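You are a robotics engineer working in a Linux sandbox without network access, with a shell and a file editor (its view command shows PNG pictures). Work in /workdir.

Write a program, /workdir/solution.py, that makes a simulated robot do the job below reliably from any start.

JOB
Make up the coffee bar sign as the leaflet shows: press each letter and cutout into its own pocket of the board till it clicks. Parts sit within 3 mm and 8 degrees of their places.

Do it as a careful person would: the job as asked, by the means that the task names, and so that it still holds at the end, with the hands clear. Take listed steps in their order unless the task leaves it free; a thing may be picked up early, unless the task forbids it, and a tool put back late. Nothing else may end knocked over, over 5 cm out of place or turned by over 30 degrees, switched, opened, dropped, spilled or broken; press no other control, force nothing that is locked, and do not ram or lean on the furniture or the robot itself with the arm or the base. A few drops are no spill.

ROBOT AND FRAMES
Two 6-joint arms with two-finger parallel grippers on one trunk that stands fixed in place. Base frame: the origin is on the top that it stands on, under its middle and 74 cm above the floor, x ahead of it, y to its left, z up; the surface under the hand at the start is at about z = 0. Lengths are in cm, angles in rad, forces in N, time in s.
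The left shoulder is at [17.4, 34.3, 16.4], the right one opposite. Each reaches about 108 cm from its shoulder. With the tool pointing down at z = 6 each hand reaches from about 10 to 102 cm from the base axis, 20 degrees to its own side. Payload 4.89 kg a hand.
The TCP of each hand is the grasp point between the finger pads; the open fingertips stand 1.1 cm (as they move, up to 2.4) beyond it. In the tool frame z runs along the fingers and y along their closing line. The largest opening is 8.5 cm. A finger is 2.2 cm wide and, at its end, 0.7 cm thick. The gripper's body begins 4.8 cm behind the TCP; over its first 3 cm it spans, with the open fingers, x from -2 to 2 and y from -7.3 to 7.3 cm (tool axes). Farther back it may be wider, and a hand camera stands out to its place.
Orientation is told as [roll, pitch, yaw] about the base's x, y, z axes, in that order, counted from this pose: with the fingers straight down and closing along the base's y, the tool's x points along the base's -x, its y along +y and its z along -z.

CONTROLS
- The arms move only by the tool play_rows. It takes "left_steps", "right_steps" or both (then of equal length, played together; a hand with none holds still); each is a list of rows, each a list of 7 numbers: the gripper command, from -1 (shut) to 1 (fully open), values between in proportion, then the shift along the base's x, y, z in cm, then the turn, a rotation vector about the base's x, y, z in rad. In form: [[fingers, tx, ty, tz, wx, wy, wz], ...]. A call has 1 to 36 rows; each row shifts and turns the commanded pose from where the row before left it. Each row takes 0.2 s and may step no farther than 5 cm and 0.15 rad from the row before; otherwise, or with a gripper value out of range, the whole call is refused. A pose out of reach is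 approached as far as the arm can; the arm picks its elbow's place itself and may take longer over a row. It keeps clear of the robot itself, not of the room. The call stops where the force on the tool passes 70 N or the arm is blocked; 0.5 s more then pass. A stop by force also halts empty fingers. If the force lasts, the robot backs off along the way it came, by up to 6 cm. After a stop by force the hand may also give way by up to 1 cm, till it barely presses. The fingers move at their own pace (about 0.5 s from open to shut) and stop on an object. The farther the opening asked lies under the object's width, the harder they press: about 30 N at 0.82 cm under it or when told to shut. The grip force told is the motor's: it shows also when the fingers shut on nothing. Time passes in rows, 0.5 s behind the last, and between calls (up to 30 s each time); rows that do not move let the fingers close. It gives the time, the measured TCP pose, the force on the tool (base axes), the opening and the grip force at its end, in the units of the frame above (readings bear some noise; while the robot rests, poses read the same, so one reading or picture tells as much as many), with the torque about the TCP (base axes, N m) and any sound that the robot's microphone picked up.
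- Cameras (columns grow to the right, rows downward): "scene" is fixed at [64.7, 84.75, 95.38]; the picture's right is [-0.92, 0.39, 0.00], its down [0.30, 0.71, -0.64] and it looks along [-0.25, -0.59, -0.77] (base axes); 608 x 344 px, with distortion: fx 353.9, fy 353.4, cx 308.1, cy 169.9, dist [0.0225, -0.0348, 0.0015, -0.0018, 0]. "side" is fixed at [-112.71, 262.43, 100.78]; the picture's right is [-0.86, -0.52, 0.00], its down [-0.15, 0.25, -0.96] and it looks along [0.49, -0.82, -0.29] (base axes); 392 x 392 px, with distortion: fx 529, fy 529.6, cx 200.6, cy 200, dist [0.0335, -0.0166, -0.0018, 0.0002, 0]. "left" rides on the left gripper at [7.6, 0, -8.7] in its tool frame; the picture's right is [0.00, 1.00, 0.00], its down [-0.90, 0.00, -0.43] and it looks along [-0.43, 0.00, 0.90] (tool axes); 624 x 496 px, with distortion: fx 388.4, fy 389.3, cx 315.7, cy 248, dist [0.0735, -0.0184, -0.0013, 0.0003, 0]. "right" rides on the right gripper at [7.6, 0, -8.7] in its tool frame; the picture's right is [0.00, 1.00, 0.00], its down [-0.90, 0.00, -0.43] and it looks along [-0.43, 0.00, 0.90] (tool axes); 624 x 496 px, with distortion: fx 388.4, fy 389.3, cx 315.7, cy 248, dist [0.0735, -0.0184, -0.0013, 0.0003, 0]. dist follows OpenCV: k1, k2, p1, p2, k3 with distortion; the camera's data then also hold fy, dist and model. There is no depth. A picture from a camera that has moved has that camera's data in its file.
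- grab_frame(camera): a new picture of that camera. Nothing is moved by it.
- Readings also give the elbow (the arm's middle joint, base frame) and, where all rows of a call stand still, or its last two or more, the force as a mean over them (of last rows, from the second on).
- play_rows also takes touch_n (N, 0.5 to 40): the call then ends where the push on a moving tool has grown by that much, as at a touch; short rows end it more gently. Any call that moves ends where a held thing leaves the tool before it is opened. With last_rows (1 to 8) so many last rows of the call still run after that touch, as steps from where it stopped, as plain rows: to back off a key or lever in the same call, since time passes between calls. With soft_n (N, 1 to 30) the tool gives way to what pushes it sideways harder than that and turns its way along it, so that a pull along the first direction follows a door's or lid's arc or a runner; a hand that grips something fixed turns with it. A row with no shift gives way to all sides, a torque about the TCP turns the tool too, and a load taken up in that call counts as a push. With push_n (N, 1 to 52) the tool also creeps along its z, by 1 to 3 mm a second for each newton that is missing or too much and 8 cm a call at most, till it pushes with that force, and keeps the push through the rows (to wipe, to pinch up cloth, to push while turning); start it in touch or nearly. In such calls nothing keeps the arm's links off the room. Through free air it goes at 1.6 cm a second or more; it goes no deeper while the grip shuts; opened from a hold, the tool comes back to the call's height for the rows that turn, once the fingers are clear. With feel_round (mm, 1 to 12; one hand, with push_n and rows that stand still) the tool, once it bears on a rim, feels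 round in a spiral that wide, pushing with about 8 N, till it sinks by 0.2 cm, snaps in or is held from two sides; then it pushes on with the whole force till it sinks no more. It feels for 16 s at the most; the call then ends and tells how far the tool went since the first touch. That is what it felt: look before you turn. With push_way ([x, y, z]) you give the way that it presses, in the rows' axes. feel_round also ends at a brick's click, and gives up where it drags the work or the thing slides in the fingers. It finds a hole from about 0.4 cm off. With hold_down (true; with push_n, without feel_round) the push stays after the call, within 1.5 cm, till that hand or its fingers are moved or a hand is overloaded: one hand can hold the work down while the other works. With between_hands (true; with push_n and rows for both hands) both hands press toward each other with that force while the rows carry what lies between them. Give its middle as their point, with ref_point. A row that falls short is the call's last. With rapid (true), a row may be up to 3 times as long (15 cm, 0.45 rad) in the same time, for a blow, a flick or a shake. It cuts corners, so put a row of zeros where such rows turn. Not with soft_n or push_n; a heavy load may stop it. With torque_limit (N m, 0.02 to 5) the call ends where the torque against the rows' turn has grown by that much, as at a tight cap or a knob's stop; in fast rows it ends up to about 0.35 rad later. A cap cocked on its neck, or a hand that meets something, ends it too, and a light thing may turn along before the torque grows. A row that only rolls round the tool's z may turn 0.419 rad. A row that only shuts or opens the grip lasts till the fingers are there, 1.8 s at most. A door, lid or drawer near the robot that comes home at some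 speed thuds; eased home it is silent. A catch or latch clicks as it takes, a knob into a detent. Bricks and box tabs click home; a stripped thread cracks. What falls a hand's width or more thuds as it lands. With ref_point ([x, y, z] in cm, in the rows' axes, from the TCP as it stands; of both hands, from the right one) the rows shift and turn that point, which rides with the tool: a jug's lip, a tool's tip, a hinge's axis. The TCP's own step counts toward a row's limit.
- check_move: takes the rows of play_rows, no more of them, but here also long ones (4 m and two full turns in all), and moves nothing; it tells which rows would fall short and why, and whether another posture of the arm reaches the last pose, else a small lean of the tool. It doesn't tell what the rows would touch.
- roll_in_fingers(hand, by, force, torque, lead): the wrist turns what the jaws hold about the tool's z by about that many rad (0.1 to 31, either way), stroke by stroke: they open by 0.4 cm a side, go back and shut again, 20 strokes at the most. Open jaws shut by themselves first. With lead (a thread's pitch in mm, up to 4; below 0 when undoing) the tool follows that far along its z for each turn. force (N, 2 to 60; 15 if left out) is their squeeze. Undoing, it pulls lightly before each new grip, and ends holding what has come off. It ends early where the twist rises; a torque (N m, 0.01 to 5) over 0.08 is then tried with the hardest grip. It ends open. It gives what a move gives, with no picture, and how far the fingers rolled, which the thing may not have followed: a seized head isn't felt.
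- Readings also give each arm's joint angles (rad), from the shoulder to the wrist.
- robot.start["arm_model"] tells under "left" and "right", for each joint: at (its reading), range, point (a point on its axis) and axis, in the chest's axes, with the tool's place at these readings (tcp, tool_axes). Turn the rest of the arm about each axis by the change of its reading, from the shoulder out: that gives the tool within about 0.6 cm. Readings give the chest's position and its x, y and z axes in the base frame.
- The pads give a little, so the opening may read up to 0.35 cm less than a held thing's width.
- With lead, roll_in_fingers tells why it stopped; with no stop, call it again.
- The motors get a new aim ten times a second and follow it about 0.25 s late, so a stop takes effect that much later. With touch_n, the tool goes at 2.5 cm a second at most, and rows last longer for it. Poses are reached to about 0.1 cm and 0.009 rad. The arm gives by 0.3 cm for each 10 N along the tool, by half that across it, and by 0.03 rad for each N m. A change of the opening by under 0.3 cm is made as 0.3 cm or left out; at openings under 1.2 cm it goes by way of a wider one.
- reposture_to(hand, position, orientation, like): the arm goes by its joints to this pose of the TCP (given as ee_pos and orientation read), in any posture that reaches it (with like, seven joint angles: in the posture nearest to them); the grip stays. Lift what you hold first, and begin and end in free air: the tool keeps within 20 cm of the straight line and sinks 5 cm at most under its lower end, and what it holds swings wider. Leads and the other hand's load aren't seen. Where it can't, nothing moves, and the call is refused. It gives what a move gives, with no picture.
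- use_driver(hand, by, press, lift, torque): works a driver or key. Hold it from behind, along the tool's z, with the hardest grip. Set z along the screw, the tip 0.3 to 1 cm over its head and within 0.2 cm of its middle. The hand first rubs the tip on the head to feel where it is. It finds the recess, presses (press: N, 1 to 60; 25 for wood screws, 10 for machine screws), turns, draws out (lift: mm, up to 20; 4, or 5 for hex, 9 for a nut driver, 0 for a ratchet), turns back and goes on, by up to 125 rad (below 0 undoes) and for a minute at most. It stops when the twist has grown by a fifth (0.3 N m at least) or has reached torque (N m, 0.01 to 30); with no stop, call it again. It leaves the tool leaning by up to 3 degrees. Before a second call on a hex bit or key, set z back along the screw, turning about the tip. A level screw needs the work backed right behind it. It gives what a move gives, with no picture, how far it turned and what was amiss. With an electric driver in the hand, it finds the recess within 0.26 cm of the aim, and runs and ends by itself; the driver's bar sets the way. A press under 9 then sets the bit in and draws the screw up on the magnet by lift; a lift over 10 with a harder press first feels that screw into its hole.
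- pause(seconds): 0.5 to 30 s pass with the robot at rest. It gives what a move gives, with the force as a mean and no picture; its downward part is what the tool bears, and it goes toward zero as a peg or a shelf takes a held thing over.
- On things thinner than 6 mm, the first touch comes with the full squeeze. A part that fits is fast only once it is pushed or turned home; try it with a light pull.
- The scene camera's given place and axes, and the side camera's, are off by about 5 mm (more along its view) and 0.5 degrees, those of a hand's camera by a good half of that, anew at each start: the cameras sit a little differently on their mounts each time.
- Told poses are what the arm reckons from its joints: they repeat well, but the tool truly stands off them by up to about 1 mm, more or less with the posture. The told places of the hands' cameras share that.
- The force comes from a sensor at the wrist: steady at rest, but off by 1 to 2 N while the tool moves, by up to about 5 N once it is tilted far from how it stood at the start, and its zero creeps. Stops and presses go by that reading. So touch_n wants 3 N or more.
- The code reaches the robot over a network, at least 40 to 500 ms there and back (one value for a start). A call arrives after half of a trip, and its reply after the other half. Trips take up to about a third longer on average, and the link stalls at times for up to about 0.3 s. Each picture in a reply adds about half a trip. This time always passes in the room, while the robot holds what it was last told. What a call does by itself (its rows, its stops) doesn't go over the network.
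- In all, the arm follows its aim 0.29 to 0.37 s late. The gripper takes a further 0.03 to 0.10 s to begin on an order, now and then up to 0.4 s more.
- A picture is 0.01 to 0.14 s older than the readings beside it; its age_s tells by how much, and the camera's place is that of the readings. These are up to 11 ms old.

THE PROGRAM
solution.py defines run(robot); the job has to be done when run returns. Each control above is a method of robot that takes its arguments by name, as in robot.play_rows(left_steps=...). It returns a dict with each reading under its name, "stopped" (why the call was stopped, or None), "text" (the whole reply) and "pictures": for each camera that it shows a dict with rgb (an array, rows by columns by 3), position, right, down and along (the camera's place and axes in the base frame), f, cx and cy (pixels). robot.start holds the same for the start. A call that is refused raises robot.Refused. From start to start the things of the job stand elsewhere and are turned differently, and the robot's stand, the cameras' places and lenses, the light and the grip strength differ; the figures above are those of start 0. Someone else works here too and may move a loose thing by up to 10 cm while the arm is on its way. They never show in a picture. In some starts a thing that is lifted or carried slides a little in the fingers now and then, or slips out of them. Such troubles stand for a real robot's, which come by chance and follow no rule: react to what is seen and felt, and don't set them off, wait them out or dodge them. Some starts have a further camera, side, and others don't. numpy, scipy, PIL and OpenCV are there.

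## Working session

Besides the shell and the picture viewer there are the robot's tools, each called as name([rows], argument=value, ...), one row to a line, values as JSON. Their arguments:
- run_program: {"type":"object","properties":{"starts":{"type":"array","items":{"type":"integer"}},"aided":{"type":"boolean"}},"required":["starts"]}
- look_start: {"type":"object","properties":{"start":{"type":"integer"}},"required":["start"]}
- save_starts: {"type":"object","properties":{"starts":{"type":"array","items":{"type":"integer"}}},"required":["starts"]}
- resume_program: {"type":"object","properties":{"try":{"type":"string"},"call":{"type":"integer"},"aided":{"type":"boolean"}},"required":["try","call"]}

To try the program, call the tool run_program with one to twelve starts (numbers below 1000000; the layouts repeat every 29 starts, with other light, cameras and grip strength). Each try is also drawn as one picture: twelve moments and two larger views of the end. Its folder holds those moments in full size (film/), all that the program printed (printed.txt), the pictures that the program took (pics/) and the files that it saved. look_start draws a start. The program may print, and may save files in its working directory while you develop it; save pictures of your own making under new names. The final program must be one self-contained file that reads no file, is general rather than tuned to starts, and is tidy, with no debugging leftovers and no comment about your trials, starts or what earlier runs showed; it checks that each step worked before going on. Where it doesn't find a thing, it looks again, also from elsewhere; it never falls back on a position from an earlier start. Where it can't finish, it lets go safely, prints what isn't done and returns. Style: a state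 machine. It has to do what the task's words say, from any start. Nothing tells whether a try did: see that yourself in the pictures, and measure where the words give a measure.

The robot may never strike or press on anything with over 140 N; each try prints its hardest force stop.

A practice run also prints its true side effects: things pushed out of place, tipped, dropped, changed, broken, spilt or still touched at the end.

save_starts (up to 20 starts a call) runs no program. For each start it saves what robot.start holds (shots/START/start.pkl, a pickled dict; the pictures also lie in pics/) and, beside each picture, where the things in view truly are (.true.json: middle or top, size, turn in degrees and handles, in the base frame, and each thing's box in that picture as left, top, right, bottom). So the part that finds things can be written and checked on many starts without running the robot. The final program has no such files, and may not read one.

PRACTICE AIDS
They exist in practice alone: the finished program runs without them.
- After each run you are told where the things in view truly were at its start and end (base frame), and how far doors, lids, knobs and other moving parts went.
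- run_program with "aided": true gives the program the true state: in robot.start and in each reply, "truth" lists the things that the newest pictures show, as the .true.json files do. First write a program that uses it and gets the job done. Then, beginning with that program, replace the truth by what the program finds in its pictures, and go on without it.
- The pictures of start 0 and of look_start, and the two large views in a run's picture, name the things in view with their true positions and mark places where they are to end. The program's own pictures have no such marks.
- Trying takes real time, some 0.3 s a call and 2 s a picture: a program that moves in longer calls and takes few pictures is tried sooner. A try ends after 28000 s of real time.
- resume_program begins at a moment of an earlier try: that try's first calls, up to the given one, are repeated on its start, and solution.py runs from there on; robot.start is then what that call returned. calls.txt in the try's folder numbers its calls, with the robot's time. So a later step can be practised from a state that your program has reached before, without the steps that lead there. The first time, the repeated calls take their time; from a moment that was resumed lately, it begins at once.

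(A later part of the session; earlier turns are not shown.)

```bash
cd /workdir && cat src/p5*.py
```

```text
# ---------------------------------------------------------------- finding things in pictures

# Colours as the first two tones, with the table top as white.
COLOURS = {"table": (0, 0), "face": (-0.05, -0.03), "wood": (0.17, -0.27), "cream": (0.03, -0.085),
           "yellow": (0.2, -0.55), "red": (0.64, -0.08), "brown": (0.31, -0.19), "blue": (-0.1, 0.03)}
# How far a guessed pose may be off, along and about x, y and z.
LYING = (3, 3, 0.06, 0.01, 0.01, 0.3)
ANYHOW = (1, 1, 1, 0.3, 0.3, 0.3)
GRIPPED = (0.08, 0.1, 0.1, 0.02, 0.04, 0.04)
ROUGH_BOARD = (3, 3, 0.4, 0.012, 0.012, 0.3)
KNOWN_BOARD = (0.5, 0.5, 0.06, 0.003, 0.003, 0.02)
NEAR = (14, 9, 5, 3, 2)                     # pixels within which edges are sought, round by round, from close by


def fit_edges(views, edges_at, pose, spread, reaches, axes=np.eye(3)):
    """Moves a pose until the model's edges lie on the pictures'. `edges_at(view, pose)` gives points,
    directions and the tones that change across each. Returns the pose, the share of edges found and
    their number."""
    expected, frame = pose, np.kron(np.eye(2), axes)
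    stiffness = frame @ np.diag(1 / np.square(spread)) @ frame.T
    for reach in reaches:
        rows = np.vstack([edge_misses(view, pose, *edges_at(view, pose), reach) for view in views])
        if len(rows) < 12:
            return pose, 0.0, 0
        miss, strength, slopes = rows[:, 0], rows[:, 1], rows[:, 2:]
        step, pull = np.zeros(6), stiffness @ step_between(pose, expected)
        for width in (1.0, 0.6, 0.4, 0.3):
            weight = strength / (1 + ((miss - slopes @ step) / (0.3 + width * reach / 2)) ** 2) ** 2
            weighted = slopes.T * weight / (1 + reach / 4) ** 2
            step = np.linalg.solve(weighted @ slopes + stiffness, weighted @ miss + pull)
        pose = stepped(pose, step)
    found = strength * np.exp(-0.5 * ((miss - slopes @ step) / 1.3) ** 2)
    return pose, found.mean(), found.sum()


def edge_misses(view, pose, points, along, change, reach):
    """For each edge point in sight: how far off the picture's edge is, how sure, and how a step moves it."""
    points, along = moved(pose, points), along @ pose[:3, :3].T
    pixels = view.project(points)
    shown = view.shows(pixels, 4)
    if not shown.any():
        return np.zeros((0, 8))
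    points, along, change, pixels = points[shown], along[shown], change[shown], pixels[shown]
    tangent = unit(view.project(points + 0.02 * along) - pixels)
    normal = tangent[:, ::-1] * (1, -1)
    slopes = ((view.project(points + 1e-4 * np.eye(3)[:, None]) - pixels) * normal).sum(-1).T / 1e-4
    return np.column_stack([*nearest_edges(view, pixels, tangent, normal, change, reach),
                            slopes, np.cross(points - pose[:3, 3], slopes)])


def nearest_edges(view, pixels, tangent, normal, change, reach):
    """Along each normal, the offset of the best edge and how sure it is (0 to 1)."""
    across = np.arange(-reach - 4, reach + 5.0)
    line = pixels[:, None] + across[:, None] * normal[:, None]
    profile = np.mean([view.sample(view.tones, line + shift * tangent[:, None]) for shift in (-2, 0, 2)], 0)
    steps = (profile[:, 2:] - profile[:, :-2])
    steps = (steps[:, :-2] + 2 * steps[:, 1:-1] + steps[:, 2:]) / 4
    size = np.linalg.norm(steps * change[:, None], axis=-1)
    across, inner = across[3:-3], size[:, 1:-1]
    peak = (inner >= size[:, :-2]) & (inner >= size[:, 2:]) & view.shows(line[:, 3:-3])
    best = (peak * np.minimum(inner, 1.5 + 0.2 * inner) * np.exp(-0.5 * (across / reach) ** 2)).argmax(1)
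    rows = np.arange(len(best))
    before, top, after = size[rows, best], size[rows, best + 1], size[rows, best + 2]
    offset = across[best] + np.clip(0.5 * (after - before) / np.maximum(2 * top - before - after, 1e-6), -0.5, 0.5)
    return offset, peak[rows, best] * top ** 4 / (top ** 4 + 0.6 ** 4)


def fit_part(views, kind, pose, spread, reaches, axes=np.eye(3)):
    hue = 1 / min(0.35 * np.linalg.norm(COLOURS[kind.colour]), 0.07)
    points, along, first, second = np.moveaxis(kind.edges, 1, 0)

    def edges_at(view, pose):
        eye = moved(inverse(pose), view.eye)
        sight = unit(eye - points)
        facing = np.c_[(sight * first).sum(1), (sight * second).sum(1)]
        ray = (points + 0.04 * (first + second))[:, None] + np.linspace(0.15, 4.5, 24)[:, None] * sight[:, None]
        shown = (facing.max(1) > 0.1) & ~kind.contains(ray).any(1)
        crease = facing.min(1) > 0
        top = first[:, 2] * eye[2] > 0
        wide = facing.max(1) * THICK * view.focal[0] / np.linalg.norm(eye) > 4
        use = shown & (top | (~crease & wide))
        change = np.where(top[:, None], (hue, hue, 1 / 0.12), (hue, hue, 1 / 0.3))
        return points[use], along[use], change[use]

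    return fit_edges(views, edges_at, pose, spread, reaches, axes)


def fit_board(view, room, pose, spread, reaches=(10, 6, 3, 2)):
    """Fits the board's outline, the rims of its open pockets and the top edges of the seated parts."""
    hues = (1 / 0.07, 1 / 0.07)
    rings = [(BOARD.rings[0], BOARD.half, 0.6, 1.5, 1 / 0.15)]
    covered = np.zeros_like(view.hidden)
    for i, (kind, x, y) in enumerate(POCKETS):
        if i in room.filled:
            rings += [(ring + (x, y), BOARD.half - POCKET_DEPTH + THICK, 0.4, 0.1, 1 / 0.12) for ring in kind.rings]
            view.cover(covered, moved(seat_pose(pose, i), kind.corners * 1.05))
        else:
            rings.append((POCKET_RIMS[i], BOARD.half, 0.3, 0.1, 0))
    edges = []
    for ring, z, spacing, trim, light in rings:
        spots, sides = along_ring(ring, spacing, trim)
        points, along = lifted(spots, z), np.cross(UP, lifted(outward(ring), 0))[sides]
        free = (z > BOARD.half) | (view.sample(covered, view.project(moved(pose, points))[None])[0] == 0)
        edges.append(np.stack([points, along, np.tile((*hues, light), (len(points), 1))])[:, free])
    edges = np.concatenate(edges, 1)
    return fit_edges([view], lambda *_: edges, pose, spread, reaches)


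def fit_mount(sightings, board):
    """The correction of a hand camera's told place, and the board's pose, that fit all sightings best.
    A sighting is the camera's told pose with the board's pose as seen from the camera."""
    def unpack(values):
        return pose_of(values[:3], values[3:6]), board @ flat_pose(*values[6:8], 0, values[8])

    def misfit(values):
        mount, pose = unpack(values)
        return np.concatenate([values[:6] / np.repeat((0.3, 0.006), 3)] + [
            step_between(pose, told @ mount @ seen) / (0.05, 0.05, 0.06, 0.003, 0.003, 0.003)
            for told, seen in sightings])

    return unpack(least_squares(misfit, np.zeros(9), loss="soft_l1", f_scale=2).x)


def contrast(image, shown, width):
    """What differs from its surroundings, and zero where nothing is in sight."""
    shown = shown.astype(np.float32)
    around = cv2.GaussianBlur(image * shown, (0, 0), width) / (cv2.GaussianBlur(shown, (0, 0), width) + 1e-3)
    return np.clip(image - around, -0.5, 0.5) * shown


def find_board(view, room):
    """The board's pose, if enough of it is in this picture."""
    cell, size = 0.5, 90
    middle = np.array([32, 0, BOARD_SIZE[2]])
    red = cv2.GaussianBlur(view.tones[..., 0] + view.tones[..., 2], (0, 0), 1.5)
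    patch = contrast(*view.flattened(red, middle, (180, 240), cell), 2 / cell)
    guesses = []
    for yaw in np.arange(0, 2 * np.pi, 0.06):
        drawn = np.full((size, size), 200, np.uint8)
        for ring, shade in [(BOARD.rings[0], 0)] + [(rim, 255) for rim in POCKET_RIMS]:
            corners = moved(flat_pose(0, 0, 0, yaw), lifted(ring, 0))[:, :2] / cell + (size - 1) / 2
            cv2.fillPoly(drawn, [np.int32(corners * 16)], shade, cv2.LINE_AA, 4)
        model = contrast(drawn / np.float32(255), np.ones_like(drawn), 2 / cell)
        _, score, _, place = cv2.minMaxLoc(cv2.matchTemplate(patch, model, cv2.TM_CCORR))
        x, y = middle[:2] + (np.array(place) + (size - np.array(patch.shape[::-1])) / 2) * cell
        guesses.append((score, flat_pose(x, y, BOARD.half, yaw)))
    guesses.sort(key=lambda guess: -guess[0])
    pose, quality, count = max((fit_board(view, room, pose, ROUGH_BOARD) for _, pose in guesses[:4]),
                               key=lambda fit: fit[1] * fit[2])
    return flat_pose(*pose[:2, 3], BOARD.half, yaw_of(pose)) if quality > 0.6 and count > 100 else None


def find_leaflet(views):
    """The leaflet's pose by the pattern of its pictures, and how well they match (0 to 1)."""
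    cell, wide, high = 0.5, 92, 54
    drawn = np.full((high, wide), 170, np.uint8)
    sheet = [(-21, 0), (21, 0), (21, 30), (-21, 30)]
    for shade, corners in [(1.0, sheet)] + LEAFLET_PICTURES:
        cv2.fillPoly(drawn, [np.int32((np.array(corners) / cell + ((wide - 1) / 2, 3)) * 16)], 255 * shade, cv2.LINE_AA, 4)
    model = contrast(np.log(drawn.astype(np.float32)), np.ones_like(drawn), 2.5 / cell)
    right, up = np.meshgrid(np.arange(-130, 130.5) * cell, (np.arange(high) - 3) * cell)
    sheet = np.stack([np.where(up > 0, up * np.sin(LEAFLET_LEAN), up), -right, up.clip(0) * np.cos(LEAFLET_LEAN)], -1)
    lights = [cv2.GaussianBlur(view.tones[..., 2], (0, 0), 2) for view in views]

    def match(x, yaw):
        plane = flat_pose(x, 0, 0, yaw)
        product, energy = 0, 0
        for view, light in zip(views, lights):
            pixels = view.project(moved(plane, sheet))
            shown = view.shows(pixels)
            patch = contrast(view.sample(light, pixels), shown, 2.5 / cell)
            product += cv2.matchTemplate(patch, model, cv2.TM_CCORR)[0]
            energy += cv2.matchTemplate(patch * patch + np.float32(0.01) * shown, np.ones_like(model), cv2.TM_CCORR)[0] / 2
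            energy += cv2.matchTemplate(shown.astype(np.float32), model * model, cv2.TM_CCORR)[0] / 2
        score = product / (energy + 0.25 * (model * model).sum())
        along = right[0, score.argmax()] + (wide - 1) / 2 * cell
        return score.max(), x, yaw, plane @ flat_pose(0, -along, 0)

    best = max((match(x, yaw) for x in np.arange(42, 70, 1.5) for yaw in np.arange(-0.4, 0.41, 0.08)),
               key=lambda m: m[0])
    for size in (1, 0.5, 0.5, 0.25):
        best = max((match(best[1] + size * a, best[2] + size * b) for a in (-1, 0, 1) for b in (-0.05, 0, 0.05)),
                   key=lambda m: m[0])
    return best[3], best[0]


def colour_labels(view, room):
    """For each pixel the number of its colour in COLOURS."""
    size = (view.width // 8, view.height // 8)
    pixels = np.stack(np.meshgrid(*[np.arange(n) * 8 + 3.5 for n in size]), -1)
    points = view.on_level(pixels, BOARD.half).reshape(pixels.shape[:2] + (3,))
    on_board = room.over_board(points, 1.0)
    scale = view.focal[0] / view.eye[2]
    hues = cv2.GaussianBlur(view.tones[..., :2], (0, 0), 0.8 + 0.04 * scale)
    # the table's own colour drifts a little with glare and shade
    small = cv2.resize(hues, size, interpolation=cv2.INTER_AREA)
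    bare = (view.shows(pixels) & ~on_board & (np.linalg.norm(small, axis=-1) < 0.045)).astype(np.float32)
    drift = cv2.GaussianBlur(small * bare[..., None], (0, 0), 0.4 * scale)
    drift /= cv2.GaussianBlur(bare, (0, 0), 0.4 * scale)[..., None] + 0.05
    hues -= cv2.resize(drift, hues.shape[1::-1])
    off_board = cv2.resize(np.float32(~on_board), hues.shape[1::-1], interpolation=cv2.INTER_NEAREST)
    distances = []
    for name, colour in COLOURS.items():
        colour = np.float32(colour)
        palest = 0.75 - 0.3 * off_board * (np.linalg.norm(colour) > 0.2)
        amount = np.clip(hues @ colour / max(colour @ colour, 1e-6), palest, 1.2)
        distances.append(np.linalg.norm(hues - amount[..., None] * colour, axis=-1)
                         + off_board * (name in ("face", "wood")))
    return np.argmin(distances, 0)


def has_colour(labels, colour):
    return labels == list(COLOURS).index(colour)


def draw_part(image, kind, pose, project):
    """Marks the part's silhouette; `project` turns points of the room into places in the image."""
    ends = [[np.int32(16 * project(moved(pose, lifted(ring, z)))) for ring in kind.rings]
            for z in (kind.half, -kind.half)]
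    for end in ends:
        cv2.fillPoly(image, end, 1, shift=4)
    for top, bottom in zip(*ends):
        for i in range(len(top)):
            cv2.fillConvexPoly(image, np.array([top[i - 1], top[i], bottom[i], bottom[i - 1]]), 1, shift=4)
    return image


class Patch:
    """A picture's votes for and against a part (1 to -1), laid on a level plane round a point.
    `shifts` are the moves of a part that are to be scored."""

    def __init__(self, view, votes, middle, cell, shifts):
        self.view, self.middle, self.cell, self.size = view, middle, cell, round(9.6 / cell)
        cells = np.rint(self._project(middle + shifts) - (self.size - 1) / 2).astype(int)
        extra = np.abs(cells).max() + 1
        self.columns, self.rows = (cells + extra).T
        self.votes = np.prod(view.flattened(votes, middle, (self.size + 2 * extra,) * 2, cell), 0, np.float32)
        self.inner = self.votes[extra:-extra, extra:-extra]

    def _project(self, points):
        rays = points - self.view.eye
        spots = self.view.eye + rays * (self.middle[2] - self.view.eye[2]) / rays[:, 2:]
        return (spots - self.middle)[:, :2] / self.cell + (self.size - 1) / 2

    def _drawn(self, kind, pose):
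        return draw_part(np.zeros((self.size, self.size), np.float32), kind, pose, self._project)

    def scores(self, kind, pose):
        return cv2.matchTemplate(self.votes, self._drawn(kind, pose), cv2.TM_CCORR)[self.rows, self.columns]

    def areas(self, kind, pose):
        """Of the part's silhouette: how much has votes for it, how much has any votes, and all of it."""
        drawn = self._drawn(kind, pose)
        return (drawn * self.inner.clip(0)).sum(), (drawn * np.abs(self.inner)).sum(), drawn.sum()


def match_part(views, votes, guesses, spread, slack, tries, lift=0.0, cell=0.1):
    """The Part that fits best. Each guess (kind, pose) may be `slack` cm off sideways and `lift` in height."""
    middle = np.mean([pose[:3, 3] for _, pose in guesses], 0)
    sideways = np.arange(-slack, slack + 0.01, cell)
    shifts = np.stack(np.meshgrid(sideways, sideways, np.arange(-lift, lift + 0.01, 0.3)), -1).reshape(-1, 3)
    patches = [Patch(view, vote, middle, cell, shifts) for view, vote in zip(views, votes)]
    ranked = []
    for kind, pose in guesses:
        scores = sum(patch.scores(kind, pose) for patch in patches)
        ranked.append((scores.max(), kind, shifted(pose, shifts[scores.argmax()])))
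    ranked.sort(key=lambda entry: -entry[0])
    reaches = [int(np.ceil(views[0].scale(middle) * cm)) + 1 for cm in (0.1 + 1.2 * cell, 0.05 + cell, 0.08, 0.04)]
    tried, fitted = [], []
    for _, kind, pose in ranked:
        if not any(kind is k and np.all(np.less(kind.gap(pose, p), (0.5, 0.2))) for k, p in tried):
            tried.append((kind, pose))
            pose, edges, _ = fit_part(views, kind, pose, spread, reaches)
            fitted.append((*np.sum([patch.areas(kind, pose) for patch in patches], 0), edges, kind, pose))
        if len(tried) == tries:
            break
    most = max(fit[0] for fit in fitted)
    quality, kind, pose = max(((edges * inside / (seen + most - inside + 1) * np.sqrt(seen / (area + 1)), kind, pose)
                               for inside, seen, area, edges, kind, pose in fitted), key=lambda fit: fit[0])
    return Part(kind, pose, quality, np.linalg.norm(middle - views[0].eye))


def yawed(kind, rest, count):
    """The poses that look different among so many turns of a resting pose about the upright."""
    alike = any(rest[2, :3] @ turn[:3, :3] @ rest[2, :3] > 0.999 for turn in kind.symmetries[1:])
    return [flat_pose(0, 0, 0, 2 * np.pi * i / count) @ rest for i in range(count // 2 if alike else count)]


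def find_parts(view, room):
    """The parts that lie on the table in a picture."""
    kinds = [kind for kind in KINDS.values() if room.missing(kind) > 0]
    labels, hidden = colour_labels(view, room), view.hidden
    brush = np.ones((2 * int(0.2 * view.focal[0] / view.eye[2]) + 1,) * 2, np.uint8)
    found = []
    for colour in sorted({kind.colour for kind in kinds}):
        coloured, view.hidden = has_colour(labels, colour), hidden.copy()
        for part in room.seated():
            view.hide(part.kind, part.pose)
        for _ in range(2):      # parts that touch make one blob: the second round takes what the first left
            rest = cv2.morphologyEx(np.uint8(coloured & (view.hidden == 0)), cv2.MORPH_OPEN, brush)
            _, _, boxes, centres = cv2.connectedComponentsWithStats(cv2.morphologyEx(rest, cv2.MORPH_CLOSE, brush))
            for box, centre in zip(boxes[1:], centres[1:]):
                point, right, below = view.on_level(centre + np.array([(0, 0), (1, 0), (0, 1)]), THICK / 2)
                pixel = np.linalg.norm(np.cross(right - point, below - point))
                if (not 2 < box[4] * pixel < 100 or np.linalg.norm(point - view.eye) > 75
                        or not room.over_table(point) or room.over_board(view.on_level(centre, BOARD_SIZE[2] + 0.6))):
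                    continue
                slack = max(1.2, np.sqrt(pixel) * max(box[2:4]) / 2 - 2.5)
                part = identify(view, room, coloured, [k for k in kinds if k.colour == colour], centre, slack)
                if part.quality > 0.35 and not room.over_board(part.pose[:3, 3]):
                    found.append(part)
                    view.hide(part.kind, part.pose)
                else:
                    view.hidden[box[1]:box[1] + box[3], box[0]:box[0] + box[2]] = 1
    view.hidden = hidden
    return found


def identify(view, room, coloured, kinds, pixel, slack):
    """The part at a blob of colour: one that lies as parts mostly do, or else in any other way."""
    def best(rests, tries):
        guesses = [(kind, shifted(pose, view.on_level(pixel, rest[2, 3])[0] * (1, 1, 0)))
                   for kind, rest in rests for pose in yawed(kind, rest, 30)]
        return match_part([view], [np.float32(2 * coloured - 1)], guesses, LYING, slack, tries)

    part = best([(kind, rest) for kind in kinds for rest in kind.usual_rests], 5)
    if part.quality < 0.85 and any(kind in room.fallen for kind in kinds):
        other = best([(kind, rest) for kind in kinds if kind in room.fallen for rest in kind.rests], 10)
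        part = other if other.quality > part.quality + 0.05 else part
    part.pose = part.kind.settled(part.pose)
    return part


def note_parts(view, room):
    """Brings the room's list of loose parts up to date with a picture; returns the parts taken from it."""
    found = find_parts(view, room)
    for old in [part for part in room.loose if part.on_table()]:
        distance = np.linalg.norm(old.pose[:3, 3] - view.eye)
        new = min(found, key=lambda part: gap(part.pose, old.pose)[0], default=None)
        if new is None or gap(new.pose, old.pose)[0] > 2:
            in_sight = view.shows(view.project(moved(old.pose, old.kind.corners * 1.3))).all()
            if in_sight and distance < old.distance + 10 and not room.over_board(
                    view.on_level(view.project(old.pose[:3, 3]), BOARD_SIZE[2] + THICK), 1):
                room.loose.remove(old)
        elif new.quality > min(old.quality * old.distance / distance, 0.65):
            new.succeed(old)
            room.loose.remove(old)
        else:
            found.remove(new)
    room.loose += found
    return found


def stray_votes(view, room, colour):
    """Per pixel: 1 where the colour shows and no known part accounts for it, 0 where a known part
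    looks the same or may stand in front, and -1 elsewhere."""
    alike, others = np.zeros_like(view.hidden), np.zeros_like(view.hidden)
    for part in room.seated() + room.loose:
        if view.shows(view.project(moved(part.pose, part.kind.corners))).any():
            draw_part(alike if part.kind.colour == colour else others, part.kind, part.pose, view.project)
    alike = cv2.dilate(alike, np.ones((5, 5), np.uint8))
    return np.float32(np.where(has_colour(colour_labels(view, room), colour), 1, others - 1.0) * (1 - alike))


def stray_place(views, votes, room, around, reach):
    """Where, within reach of a place, the pictures agree on most of a stray colour; or None."""
    cell, size = 0.2, int(10 * reach)
    x, y = np.meshgrid(*[(np.arange(size) - (size - 1) / 2) * cell] * 2)
    places = []
    for z in (1.0, 2.0, 3.0, 4.0):
        middle = np.r_[around[:2], z]
        patches = [np.prod(view.flattened(vote, middle, (size, size), cell), 0, np.float32)
                   for view, vote in zip(views, votes)]
        agreed = cv2.morphologyEx(np.mean(patches, 0).clip(0), cv2.MORPH_OPEN, np.ones((2, 2), np.uint8))
        points = middle + np.stack([x, y, 0 * x], -1)
        amount = cv2.GaussianBlur(agreed * room.over_table(points), (0, 0), 1.2 / cell)
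        places.append((amount.max(), points.reshape(-1, 3)[amount.argmax()]))
    amount, place = max(places, key=lambda entry: entry[0])
    return np.r_[place[:2], 2.6] if amount > 0.08 else None


def find_stray(views, votes, kind, place):
    """The part near a place, however it lies or leans, from pictures of several sides."""
    leans = [np.zeros(3)] + [angle * direction(360 * i / count) for angle, count in ((0.3, 6), (0.6, 10))
                             for i in range(count)]
    ups = []
    for rest in (pose_of(rotvec=lean) @ rest for lean in leans for rest in kind.rests):
        if all(up[2, :3] @ turn[:3, :3] @ rest[2, :3] < 0.975 for up in ups for turn in kind.symmetries):
            ups.append(rest)
    guesses = [(kind, shifted(pose, place - pose[:3, 3])) for up in ups for pose in yawed(kind, up, 24)]
    return match_part(views, votes, guesses, ANYHOW, 1.8, 25, lift=2.1, cell=0.2)


def fit_held(view, kind, tool, held, pushed):
    """The pose of the part in the fingers, or None. Since it was at `held` it may have swung and sunk
    or, if it was pushed on, have risen."""
    fits = []
    for sunk, swing in itertools.product(np.arange(-4 * pushed, 7) * 0.2, (0, -0.12, 0.12)):
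        guess = shifted(tool @ stepped(held, np.array([0, 0, 0, 0, swing, 0])), -sunk * UP)
        pose, share, count = fit_part([view], kind, guess, GRIPPED, NEAR[2:], tool[:3, :3])
        fits.append((count * (0.85 if sunk or swing else 1), share, pose))
    _, share, pose = max(fits, key=lambda fit: fit[0])
    return pose if share > 0.35 else None


def is_seated(view, board, pocket, within=0.17):
    kind, seat = POCKETS[pocket][0], seat_pose(board, pocket)
    if view.shows(view.project(moved(seat, kind.corners))).mean() < 0.7:
        return False
    pose, share, _ = fit_part([view], kind, seat, (0.5, 0.5, 0.05, 0.02, 0.02, 0.2), (6, 4, 2))
    distance, angle = gap(pose, seat)
    return share > 0.55 and distance < within and angle < 0.1
```

```bash
cd /workdir && cat src/p6*.py src/p7*.py src/p8*.py
```

```text
# ---------------------------------------------------------------- driving the robot

GIVE = 0.035                    # cm that an arm yields for each newton


class Trouble(Exception):
    """A step did not go as planned."""


class Slipped(Exception):
    """The held part has left the fingers."""


class Hands:
    """Moves the arms, keeps their latest readings and takes pictures."""

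    MAX_ROWS = 36

    def __init__(self, robot, room):
        self.robot, self.room = robot, room
        self.reading = robot.start
        self.asked = {arm: FULL_OPENING for arm in room.arms}
        self.mounts = {arm: np.eye(4) for arm in room.arms}
        self.whites = {arm: np.ones(3) for arm in room.arms}
        self.clicked = False

    def postures(self):
        return {arm: self.posture(arm) for arm in self.room.arms}

    def pose(self, arm):
        pose = pose_of(self.reading[arm.name + "_ee_pos"])
        pose[:3, :3] = Rotation.from_euler("xyz", self.reading[arm.name + "_orientation"]).as_matrix()
        return pose @ pose_of(rotvec=(0, np.pi, 0))

    def posture(self, arm):
        return arm.posture(self.pose(arm))

    def opening(self, arm):
        return float(np.clip(self.reading[arm.name + "_opening"], 0, FULL_OPENING))

    def lift_force(self, arm):
        return self.reading[arm.name + "_force"][2]

    def rows(self, arm, steps):
        grip = float(np.clip(2 * self.asked[arm] / FULL_OPENING - 1, -1, 1))
        return [[grip, *map(float, step)] for step in steps]

    def play(self, arm, steps, **options):
        """Plays the steps; returns why they were stopped, or None."""
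        rows = self.rows(arm, steps)
        for first in range(0, len(rows), self.MAX_ROWS):
            self.reading = self.robot.play_rows(**{arm.name + "_steps": rows[first:first + self.MAX_ROWS]}, **options)
            self.clicked |= "snap" in str(self.reading.get("heard"))
            if self.asked[arm] == 0 and self.opening(arm) < 0.4:
                raise Slipped
            if self.reading["stopped"]:
                break
        return self.reading["stopped"]

    def steps_through(self, arm, *legs):
        """Steps along straight legs, each given as (pose at its end, cm per row)."""
        steps, pose = [], self.pose(arm)
        for goal, pace in legs:
            step, pose = step_between(pose, goal), goal
            count = int(max(np.linalg.norm(step[:3]) / pace, np.linalg.norm(step[3:]) / ROW_TURN)) + 1
            steps += [step / count] * count
        return steps

    def straight(self, arm, goal, pace=2.0, **options):
        return self.play(arm, self.steps_through(arm, (goal, pace)), **options)

    def rise(self, arm, by):
        if by > 0.05:
            self.straight(arm, shifted(self.pose(arm), by * UP))

    def clear(self, arm, load=None):
        """Rises till the hand and its load are above all that lies on the table."""
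        balls = np.vstack(gripper_balls(min(self.opening(arm), self.asked[arm] or FULL_OPENING)))
        lowest = (moved(self.pose(arm), balls[:, :3])[:, 2] - balls[:, 3]).min()
        if load is not None:
            lowest = min(lowest, moved(self.pose(arm), load)[:, 2].min())
        if lowest < self.room.travel_height():
            self.rise(arm, self.room.travel_height() + 0.4 - lowest)

    def unload(self, arm):
        """Backs off by as much as the arm has given under its push."""
        for _ in range(3):
            if self.lift_force(arm) > 5:
                self.rise(arm, GIVE * self.lift_force(arm))

    def grip(self, arm, opening):
        self.asked[arm] = opening
        self.play(arm, [np.zeros(6)])

    def way_to(self, arm, goal, load=None):
        opening = max(self.opening(arm), self.asked[arm])
        return self.room.route(arm, self.posture(arm), goal, opening, load, self.posture(self.room.other(arm)))

    def can_reach(self, arm, tool, rise):
        """Asks the robot whether the hand gets to a pose from so far above it; if not, the pose is barred."""
        way = self.way_to(arm, arm.posture(shifted(tool, rise * UP)))
        if way is not None:
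            poses = [self.pose(arm), *arm.pose(np.vstack([np.linspace(a, b, 7)[1:] for a, b in zip(way, way[1:])])), tool]
            answer = self.robot.check_move(**{arm.name + "_steps": self.rows(arm, map(step_between, poses, poses[1:]))})
            short = re.search(r"fall short: row ([\d, ]+)", answer["text"])
            if not short or max(map(int, re.findall(r"\d+", short[1]))) < len(poses) - 2:
                return True
        self.room.barred.append((arm, arm.posture(tool)))
        return False

    def travel(self, arm, goal, load=None):
        """Goes to a posture round whatever is in the way."""
        self.clear(arm, load)
        way = self.way_to(arm, goal, load)
        if way is None:
            self.room.barred.append((arm, goal))
            raise Trouble(f"the {arm.name} arm has no free way")
        poses = [self.pose(arm)]
        for a, b in zip(way, way[1:]):
            fine = arm.pose(np.linspace(a, b, 60))
            used = np.r_[0, np.cumsum([max(np.divide(gap(p, q), (ROW_SHIFT, ROW_TURN))) for p, q in zip(fine, fine[1:])])]
            pace = np.r_[0.5, np.ones(max(0, int(np.ceil(used[-1] - 1)))), 0.5]
            shares = np.interp(np.cumsum(pace) / pace.sum() * used[-1], used, np.linspace(0, 1, 60))
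            poses += list(arm.pose(a + shares[:, None] * (b - a)))
            poses.append(poses[-1])
        self.play(arm, [step_between(p, q) for p, q in zip(poses, poses[1:-1])])
        self.confirm(arm, poses[-1])

    def confirm(self, arm, goal):
        distance, angle = gap(self.pose(arm), goal)
        if distance > 0.7 or angle > 0.06:
            self.room.barred.append((arm, arm.posture(goal)))
            raise Trouble(f"the {arm.name} arm fell short of its goal")

    def park(self, arm):
        if row_count(self.posture(arm), arm.parked) > 0.3:
            self.travel(arm, arm.parked)

    def go_look(self, arm, posture):
        """A picture from this posture, with the fingers wide and the other arm out of the way."""
        self.park(self.room.other(arm))
        self.clear(arm)
        self.asked[arm] = FULL_OPENING
        self.travel(arm, posture)
        return self.look(arm)

    def look(self, arm, picture=None):
        picture = picture or self.robot.grab_frame(camera=arm.name)["pictures"][arm.name]
        balls = np.vstack([a.balls(self.posture(a), self.opening(a)) for a in self.room.arms])
        eye = moved(self.pose(arm), CAMERA_IN_TOOL[:3, 3])
        balls = balls[np.linalg.norm(balls[:, :3] - eye, axis=1) > balls[:, 3] + 4]
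        view = View(picture, self.mounts[arm], balls, self.room.tall_things())
        pixels = np.stack(np.meshgrid(range(4, view.width, 8), range(4, view.height, 8)), -1).reshape(-1, 2)
        points = view.on_level(pixels, 0)
        bare = pixels[view.shows(pixels) & self.room.over_table(points) & ~self.room.over_board(points, 3)]
        if len(bare) > 600:
            colours = cv2.blur(view.rgb.astype(np.float32), (5, 5))[bare[:, 1], bare[:, 0]] + 1e-3
            self.whites[arm] = np.median(colours / colours[:, 1:2], 0)
        view.balance(self.whites[arm])
        return view


# ---------------------------------------------------------------- where to look

class Scout:
    """Keeps track of the patches of the table that still want a look and picks the view that shows most."""

    HIGH = 36.0

    def __init__(self, room):
        self.room = room
        self.cells = np.array([(x, y, 1.0) for x in range(-6, 70, 4) for y in range(-78, 82, 4)])
        self.wanted = np.zeros(len(self.cells))
        self.views = []
        for arm in room.arms:
            postures = np.array([(-arm.side * turn, reach, self.HIGH, pitch, lean, roll)
                                 for turn in np.arange(-1.2, 1.6, 0.3) for reach in (30, 42, 54)
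                                 for pitch, lean, roll in [(0.25, 0, 0), (0.75, 0, 0), (0.3, 0.4, 0), (0.7, 0.5, 0),
                                                           (0.7, -0.4, 0), (0, 0, 1.5), (0, 0, -1.5)]])
            self.views += [(arm, posture, self._in_sight(arm, posture))
                           for posture in postures[arm.in_reach(postures)]]

    def _in_sight(self, arm, posture):
        camera = arm.pose(posture) @ CAMERA_IN_TOOL
        local = moved(inverse(camera), self.cells)
        right, down = (local[:, :2] / np.maximum(local[:, 2:], 1e-3)).T
        seen = (np.abs(right) < 0.72) & (down > -0.56) & (down < np.where(np.abs(right) < 0.17, 0.5, 0.05))
        seen &= self._sharp(camera[:3, 3])
        second = self.room.other(arm)
        links = np.vstack([arm.link_centres(posture)[arm.ROOT], second.link_centres(second.parked)[arm.ROOT]])
        links -= camera[:3, 3]
        along = unit(self.cells - camera[:3, 3]) @ links.T
        missed = (links ** 2).sum(1) - along ** 2 > (np.tile(arm.LINK_RADII[arm.ROOT], 2) + 1.5) ** 2
        return seen & (missed | (along < 0)).all(1)

    def _sharp(self, eye):
        distance = np.linalg.norm(self.cells - eye, axis=1)
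        return (distance < 62) & (eye[2] / distance > 0.68)

    def want(self, centre, spread):
        """Starts afresh, with the patches round a place wanted most."""
        self.wanted = np.exp(-0.5 * (np.linalg.norm(self.cells[:, :2] - centre[:2], axis=1) / spread) ** 2) + 1e-3

    def note(self, view):
        around = self.cells[:, None] + np.array([(2.5, 0, 0), (-2.5, 0, 0), (0, 2.5, 0), (0, -2.5, 0)])
        self.wanted[view.shows(view.project(around)).all(1) & self._sharp(view.eye)] *= 0.03

    def best_views(self, now):
        """(arm, posture) by their worth; `now` holds the arms' postures. Each one handed out counts as used."""
        free = np.zeros(len(self.views), bool)
        for arm in self.room.arms:
            own = np.array([view[0] is arm for view in self.views])
            postures = np.array([view[1] for view in self.views])[own]
            free[own] = self.room.clearance(arm, postures, FULL_OPENING, travelling=True) > 0.5
        worth = []
        for arm, posture, seen in self.views:
            second = self.room.other(arm)
            rows = row_count(now[arm], posture) + row_count(now[second], second.parked)
            worth.append(self.wanted[seen].sum() / (30 + rows))
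        for i in np.argsort(worth)[::-1]:
            if free[i]:
                arm, posture, seen = self.views[i]
                self.wanted[seen] *= 0.4
                yield arm, posture

    def views_of(self, arm, point, distance, start):
        """Postures in which the camera has a point in plain sight, each from as new a side as can be."""
        room, second = self.room, self.room.other(arm)
        sight = CAMERA_IN_TOOL[:3, :3] @ unit(np.array([0, -0.15, 1]))
        tool_at_point = pose_of(-CAMERA_IN_TOOL[:3, 3] - distance * sight)
        yaws, tilts = (grid.ravel() for grid in np.meshgrid(np.arange(16) * np.pi / 8, (0, 0.4, -0.3, 0.75)))
        tools = np.array([flat_pose(*point, yaw) @ pose_of(rotvec=(0, np.pi + tilt, 0)) @ tool_at_point
                          for yaw, tilt in zip(yaws, tilts)])
        postures, eyes = arm.posture(tools), (tools @ CAMERA_IN_TOOL)[:, None, :3, 3]
        rays, radii = point + np.linspace(0.35, 0.9, 8)[:, None] * (eyes - point), np.full(8, 1.5)
        links = np.vstack([a.link_centres(a.parked)[:3] for a in (arm, second)])
        free = np.min([room.clearance(arm, postures, FULL_OPENING, travelling=True) - 0.3,
                       ball_gaps(rays, radii, links, np.tile(arm.LINK_RADII[:3], 2))]
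                      + [solid_gaps(body, pose, rays, radii) for body, pose in room.tall_things()], 0) > 0
        novelty = np.full(len(yaws), 2.2)
        while free.any():
            cost = row_count(start, postures) + 30 * np.abs(tilts) - 30 * novelty
            best = np.where(free, cost, np.inf).argmin()
            start, free[best] = postures[best], False
            novelty = np.minimum(novelty, np.arccos(np.cos(yaws - yaws[best])))
            yield start


# ---------------------------------------------------------------- choosing grasps

LOOK_HEIGHT = 7.0               # above its grasp, the hand stops to look at a part
TILTS = (0, 15, 35, 45, 55)     # degrees about the closing line
WIDE, NARROW = 1.8, 0.8         # how far beyond a part's width the fingers open


class Grasp:
    """The tool's pose in a part's frame, with the width between the pads."""

    def __init__(self, tool, width, cost):
        self.tool, self.width, self.cost = tool, width, cost


class Move:
    """One pick and place. Without a pocket the part is only set down, to be taken anew."""

    def __init__(self, arm, part, grasp, opening, goal, pocket=None):
        self.arm, self.part, self.grasp, self.opening, self.goal, self.pocket = arm, part, grasp, opening, goal, pocket
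        self.pick = part.pose @ grasp.tool


def grasps(kind, pose, tilts):
    """The ways to take a part that lies at this pose."""
    found = []
    for (number, (axis, centre, width)), turn in itertools.product(enumerate(kind.grips), kind.symmetries):
        closing, point = pose[:3, :3] @ turn[:3, :3] @ axis, moved(pose @ turn, centre)
        if abs(closing[2]) > 0.4:
            continue
        down = unit(closing[2] * closing - UP)
        point = point - down * max(0, moved(pose, kind.corners)[:, 2].max() - point[2] - 1.5)
        for y, tilt in itertools.product((closing, -closing), {sign * t for t in tilts for sign in (1, -1)}):
            z = np.cos(np.radians(tilt)) * down + np.sin(np.radians(tilt)) * np.cross(y, down)
            for rise in (0, 0.2, 0.45):
                tool = pose_of(point - rise * down + (0.05 - fingertip(width)) * z)
                tool[:3, :3] = np.c_[np.cross(y, z), y, z]
                tool = inverse(pose) @ tool
                if not any(np.abs(tool - grasp.tool).max() < 0.1 for grasp in found):
                    found.append(Grasp(tool, width, 8 * number + 0.6 * abs(tilt) + 30 * rise))
    return found


class Planner:
    def __init__(self, room):
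        self.room = room

    def spare(self, arm, tools, width, opening, floor, but, top=LOOK_HEIGHT):
        """For each tool pose the room to spare on the way straight down to it and as the fingers shut."""
        corner = (tools[:, 2, 3] + fingertip(width) * tools[:, 2, 2] - 1.1 * np.abs(tools[:, 2, 0])
                  - width / 2 * np.abs(tools[:, 2, 1]))
        spare = np.where((corner > floor + 0.22) & (tools[:, 2, 2] < -0.5), 1.0, -1.0)
        for rise, wide in ((0, opening), (top, opening), (0, width), (1.2, opening), (top / 2, opening)):
            free = spare > 0
            if free.any():
                postures = arm.posture(shifted(tools[free], rise * UP))
                spare[free] = np.minimum(spare[free], self.room.clearance(arm, postures, wide, but=but))
        return spare

    def usable(self, arm, pose, options, beyond, floor, but, top=LOOK_HEIGHT):
        """Those of the grasps that are free with the part at this pose."""
        free = []
        for width in {grasp.width for grasp in options}:
            alike = [grasp for grasp in options if grasp.width == width]
            tools = np.array([pose @ grasp.tool for grasp in alike])
            spare = self.spare(arm, tools, width, min(width + beyond, FULL_OPENING), floor, but, top)
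            free += [grasp for grasp, room in zip(alike, spare) if room > 0]
        return free

    def seatings(self, pocket, but=None):
        """(arm, grasp) with which a part can be pressed into a pocket, the tool as upright as can be."""
        seat = seat_pose(self.room.board, pocket)
        for tilts in (TILTS[:1], TILTS[1:2], TILTS[2:3], TILTS[3:]):
            options = grasps(POCKETS[pocket][0], seat, tilts)
            found = [(arm, grasp) for arm in self.room.arms
                     for grasp in self.usable(arm, seat, options, NARROW, BOARD_SIZE[2], but, 3.5)]
            if found:
                least = min(grasp.cost for _, grasp in found)
                return [(arm, grasp) for arm, grasp in found if grasp.cost < least + 4]
        return []

    def picks(self, arm, part, options, but):
        """(grasp, opening) for those grasps with which the arm can take the part."""
        wide = self.usable(arm, part.pose, options, WIDE, 0, but)
        narrow = self.usable(arm, part.pose, [grasp for grasp in options if grasp not in wide], NARROW, 0, but)
        return ([(grasp, min(grasp.width + WIDE, FULL_OPENING)) for grasp in wide]
                + [(grasp, grasp.width + NARROW) for grasp in narrow])

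    def insertions(self, part, pocket, seatings, but):
        """The moves that bring a part straight into its pocket."""
        moves, seat = [], seat_pose(self.room.board, pocket)
        for turn, arm in itertools.product(part.kind.symmetries, self.room.arms):
            if (part.pose @ turn)[2, 2] > 0.8:
                options = [Grasp(turn @ grasp.tool, grasp.width, grasp.cost) for a, grasp in seatings if a is arm]
                moves += [Move(arm, part, grasp, opening, seat @ inverse(turn), pocket)
                          for grasp, opening in self.picks(arm, part, options, but)]
        return moves

    def spots(self, part, but):
        """Bare places on the table, the handiest first."""
        room = self.room
        cells = np.array([(x, room.board[1, 3] + y, 0) for x in range(12, 56, 3) for y in range(-45, 46, 3)])
        things = room.low_things(but) + room.tall_things()
        free = np.min([(moved(inverse(pose), cells + UP) @ body.planes[:, :3].T + body.planes[:, 3]).max(1)
                       for body, pose in things], 0) - part.kind.radius
        foot = np.min([np.linalg.norm(cells - arm.base, axis=1) for arm in room.arms], 0)
        cost = (np.linalg.norm(cells - part.pose[:3, 3], axis=1) + np.linalg.norm(cells - room.board[:3, 3], axis=1)
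                - 6 * np.minimum(free, 8) + 3 * np.maximum(30 - foot, 0))
        chosen = []
        for i in np.argsort(cost):
            if free[i] > 2 and foot[i] > 15 and all(np.linalg.norm(cells[i] - spot) > 7 for spot in chosen):
                chosen.append(cells[i])
        return chosen

    def set_downs(self, arm, part, options, rests, spot, but):
        """(grasp, goal) with which the arm can leave the part on this spot, lying in one of these ways."""
        goals = [flat_pose(*spot, yaw) @ rest for rest in rests for yaw in np.arange(12) * np.pi / 6]
        for width in {grasp.width for grasp in options}:
            pairs = [(grasp, goal) for grasp in options if grasp.width == width for goal in goals
                     if abs((goal @ grasp.tool)[2, 1]) < 0.15]
            if pairs:
                tools = np.array([goal @ grasp.tool for grasp, goal in pairs])
                spare = self.spare(arm, tools, width, width + NARROW, 0, but)
                yield from (pair for pair, room in zip(pairs, spare) if room > 0.1)

    def transfers(self, part, flips, now, but, spots):
        """Moves that set a part down elsewhere, so many flips from face up, the handiest first."""
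        kind = part.kind
        rests = [rest @ turn for rest in kind.rests for turn in kind.symmetries if kind.flips(rest) == flips]
        if flips == kind.flips(part.pose):
            rests = [max(rests, key=lambda rest: rest[2, :3] @ part.pose[2, :3])]
        options = grasps(kind, part.pose, TILTS)
        picks = {arm: dict(self.picks(arm, part, options, but)) for arm in self.room.arms}
        for spot in self.spots(part, but)[:spots]:
            moves = []
            for arm, openings in picks.items():
                handy = [grasp for grasp in openings if any((rest @ grasp.tool)[2, 2] < -0.5 for rest in rests)]
                handy.sort(key=lambda grasp: grasp.cost + 0.6 * min(
                    np.degrees(np.arccos(-(rest @ grasp.tool)[2, 2].clip(-1, 1))) for rest in rests))
                moves += [Move(arm, part, grasp, openings[grasp], goal)
                          for grasp, goal in self.set_downs(arm, part, handy[:8], rests, spot, but)]
            moves.sort(key=lambda move: self.cost(move, now))
            goals = []
            for move in moves:
                if not any(kind.gap(move.goal, goal)[1] < 0.8 for goal in goals):
                    goals.append(move.goal)
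                    yield move

    def cost(self, move, now):
        arm, second = move.arm, self.room.other(move.arm)
        pick, place = arm.posture(move.pick), arm.posture(move.goal @ move.grasp.tool)
        rows = row_count(now[arm], pick) + row_count(pick, place) + row_count(now[second], second.parked)
        return (move.grasp.cost + 0.3 * rows + 12 * (move.opening < move.grasp.width + 1)
                + 30 * (1 - min(move.part.quality, 0.7)))

    def first_move(self, part, pocket, seatings, now, steps, but):
        """The first of so many moves that bring a part into its pocket, or None."""
        if steps == 1:
            return min(self.insertions(part, pocket, seatings, but), key=lambda m: self.cost(m, now), default=None)
        flips = part.kind.flips(part.pose)
        for left in range(max(flips - 1, 0), min(flips, steps - 2) + 1):
            for move in itertools.islice(self.transfers(part, left, now, but, 12), 40 if steps == 2 else 5):
                if self.first_move(Part(part.kind, move.goal), pocket, seatings, now, steps - 1, but):
                    return move
        return None

    def plan(self, pocket, parts, now):
        """The best next move towards filling a pocket with one of these parts, or None."""
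        seatings = self.seatings(pocket)
        for steps in range(1, 5 if seatings else 0):
            moves = [self.first_move(part, pocket, seatings, now, steps, part) for part in parts]
            if any(moves):
                return min(filter(None, moves), key=lambda move: self.cost(move, now))
        return None

    def aside(self, move, tool, held):
        """A move that leaves a part, which is already held, on a bare spot; or None."""
        part = Part(move.part.kind, tool @ held)
        grasp = Grasp(inverse(held), move.grasp.width, 0)
        rest = max((rest @ turn for rest in part.kind.rests for turn in part.kind.symmetries),
                   key=lambda rest: rest[2, :3] @ part.pose[2, :3])
        for lift, spot in itertools.product((0, 0.5), self.spots(part, None)[:12]):
            goals = [goal for _, goal in self.set_downs(move.arm, part, [grasp], [rest], spot + lift * UP, None)]
            if goals:
                return Move(move.arm, part, grasp, move.opening, min(goals, key=lambda goal: gap(goal, part.pose)[1]))
        return None

    def pressings(self, pocket, now):
        """(arm, tool pose, opening) with which both fingertips rest on a seated part, the handiest first."""
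        kind, seat = POCKETS[pocket][0], seat_pose(self.room.board, pocket)
        found = []
        for grasp, arm in itertools.product(grasps(kind, seat, TILTS[:3]), self.room.arms):
            opening, tool = max(grasp.width - 1.8, 0.1), seat @ grasp.tool
            corner = tool[2, 3] + fingertip(opening) * tool[2, 2] - 1.1 * abs(tool[2, 0])
            tool = shifted(tool, (seat[2, 3] + THICK / 2 - corner) * UP)
            postures = arm.posture(np.array([shifted(tool, rise * UP) for rise in (0.3, 2)]))
            if grasp.width == kind.grips[0][2] and self.room.clearance(arm, postures, opening).min() > 0:
                found.append((grasp.cost + 0.3 * row_count(now[arm], postures[1]), arm, tool, opening))
        return [entry[1:] for entry in sorted(found, key=lambda entry: entry[0])]
```

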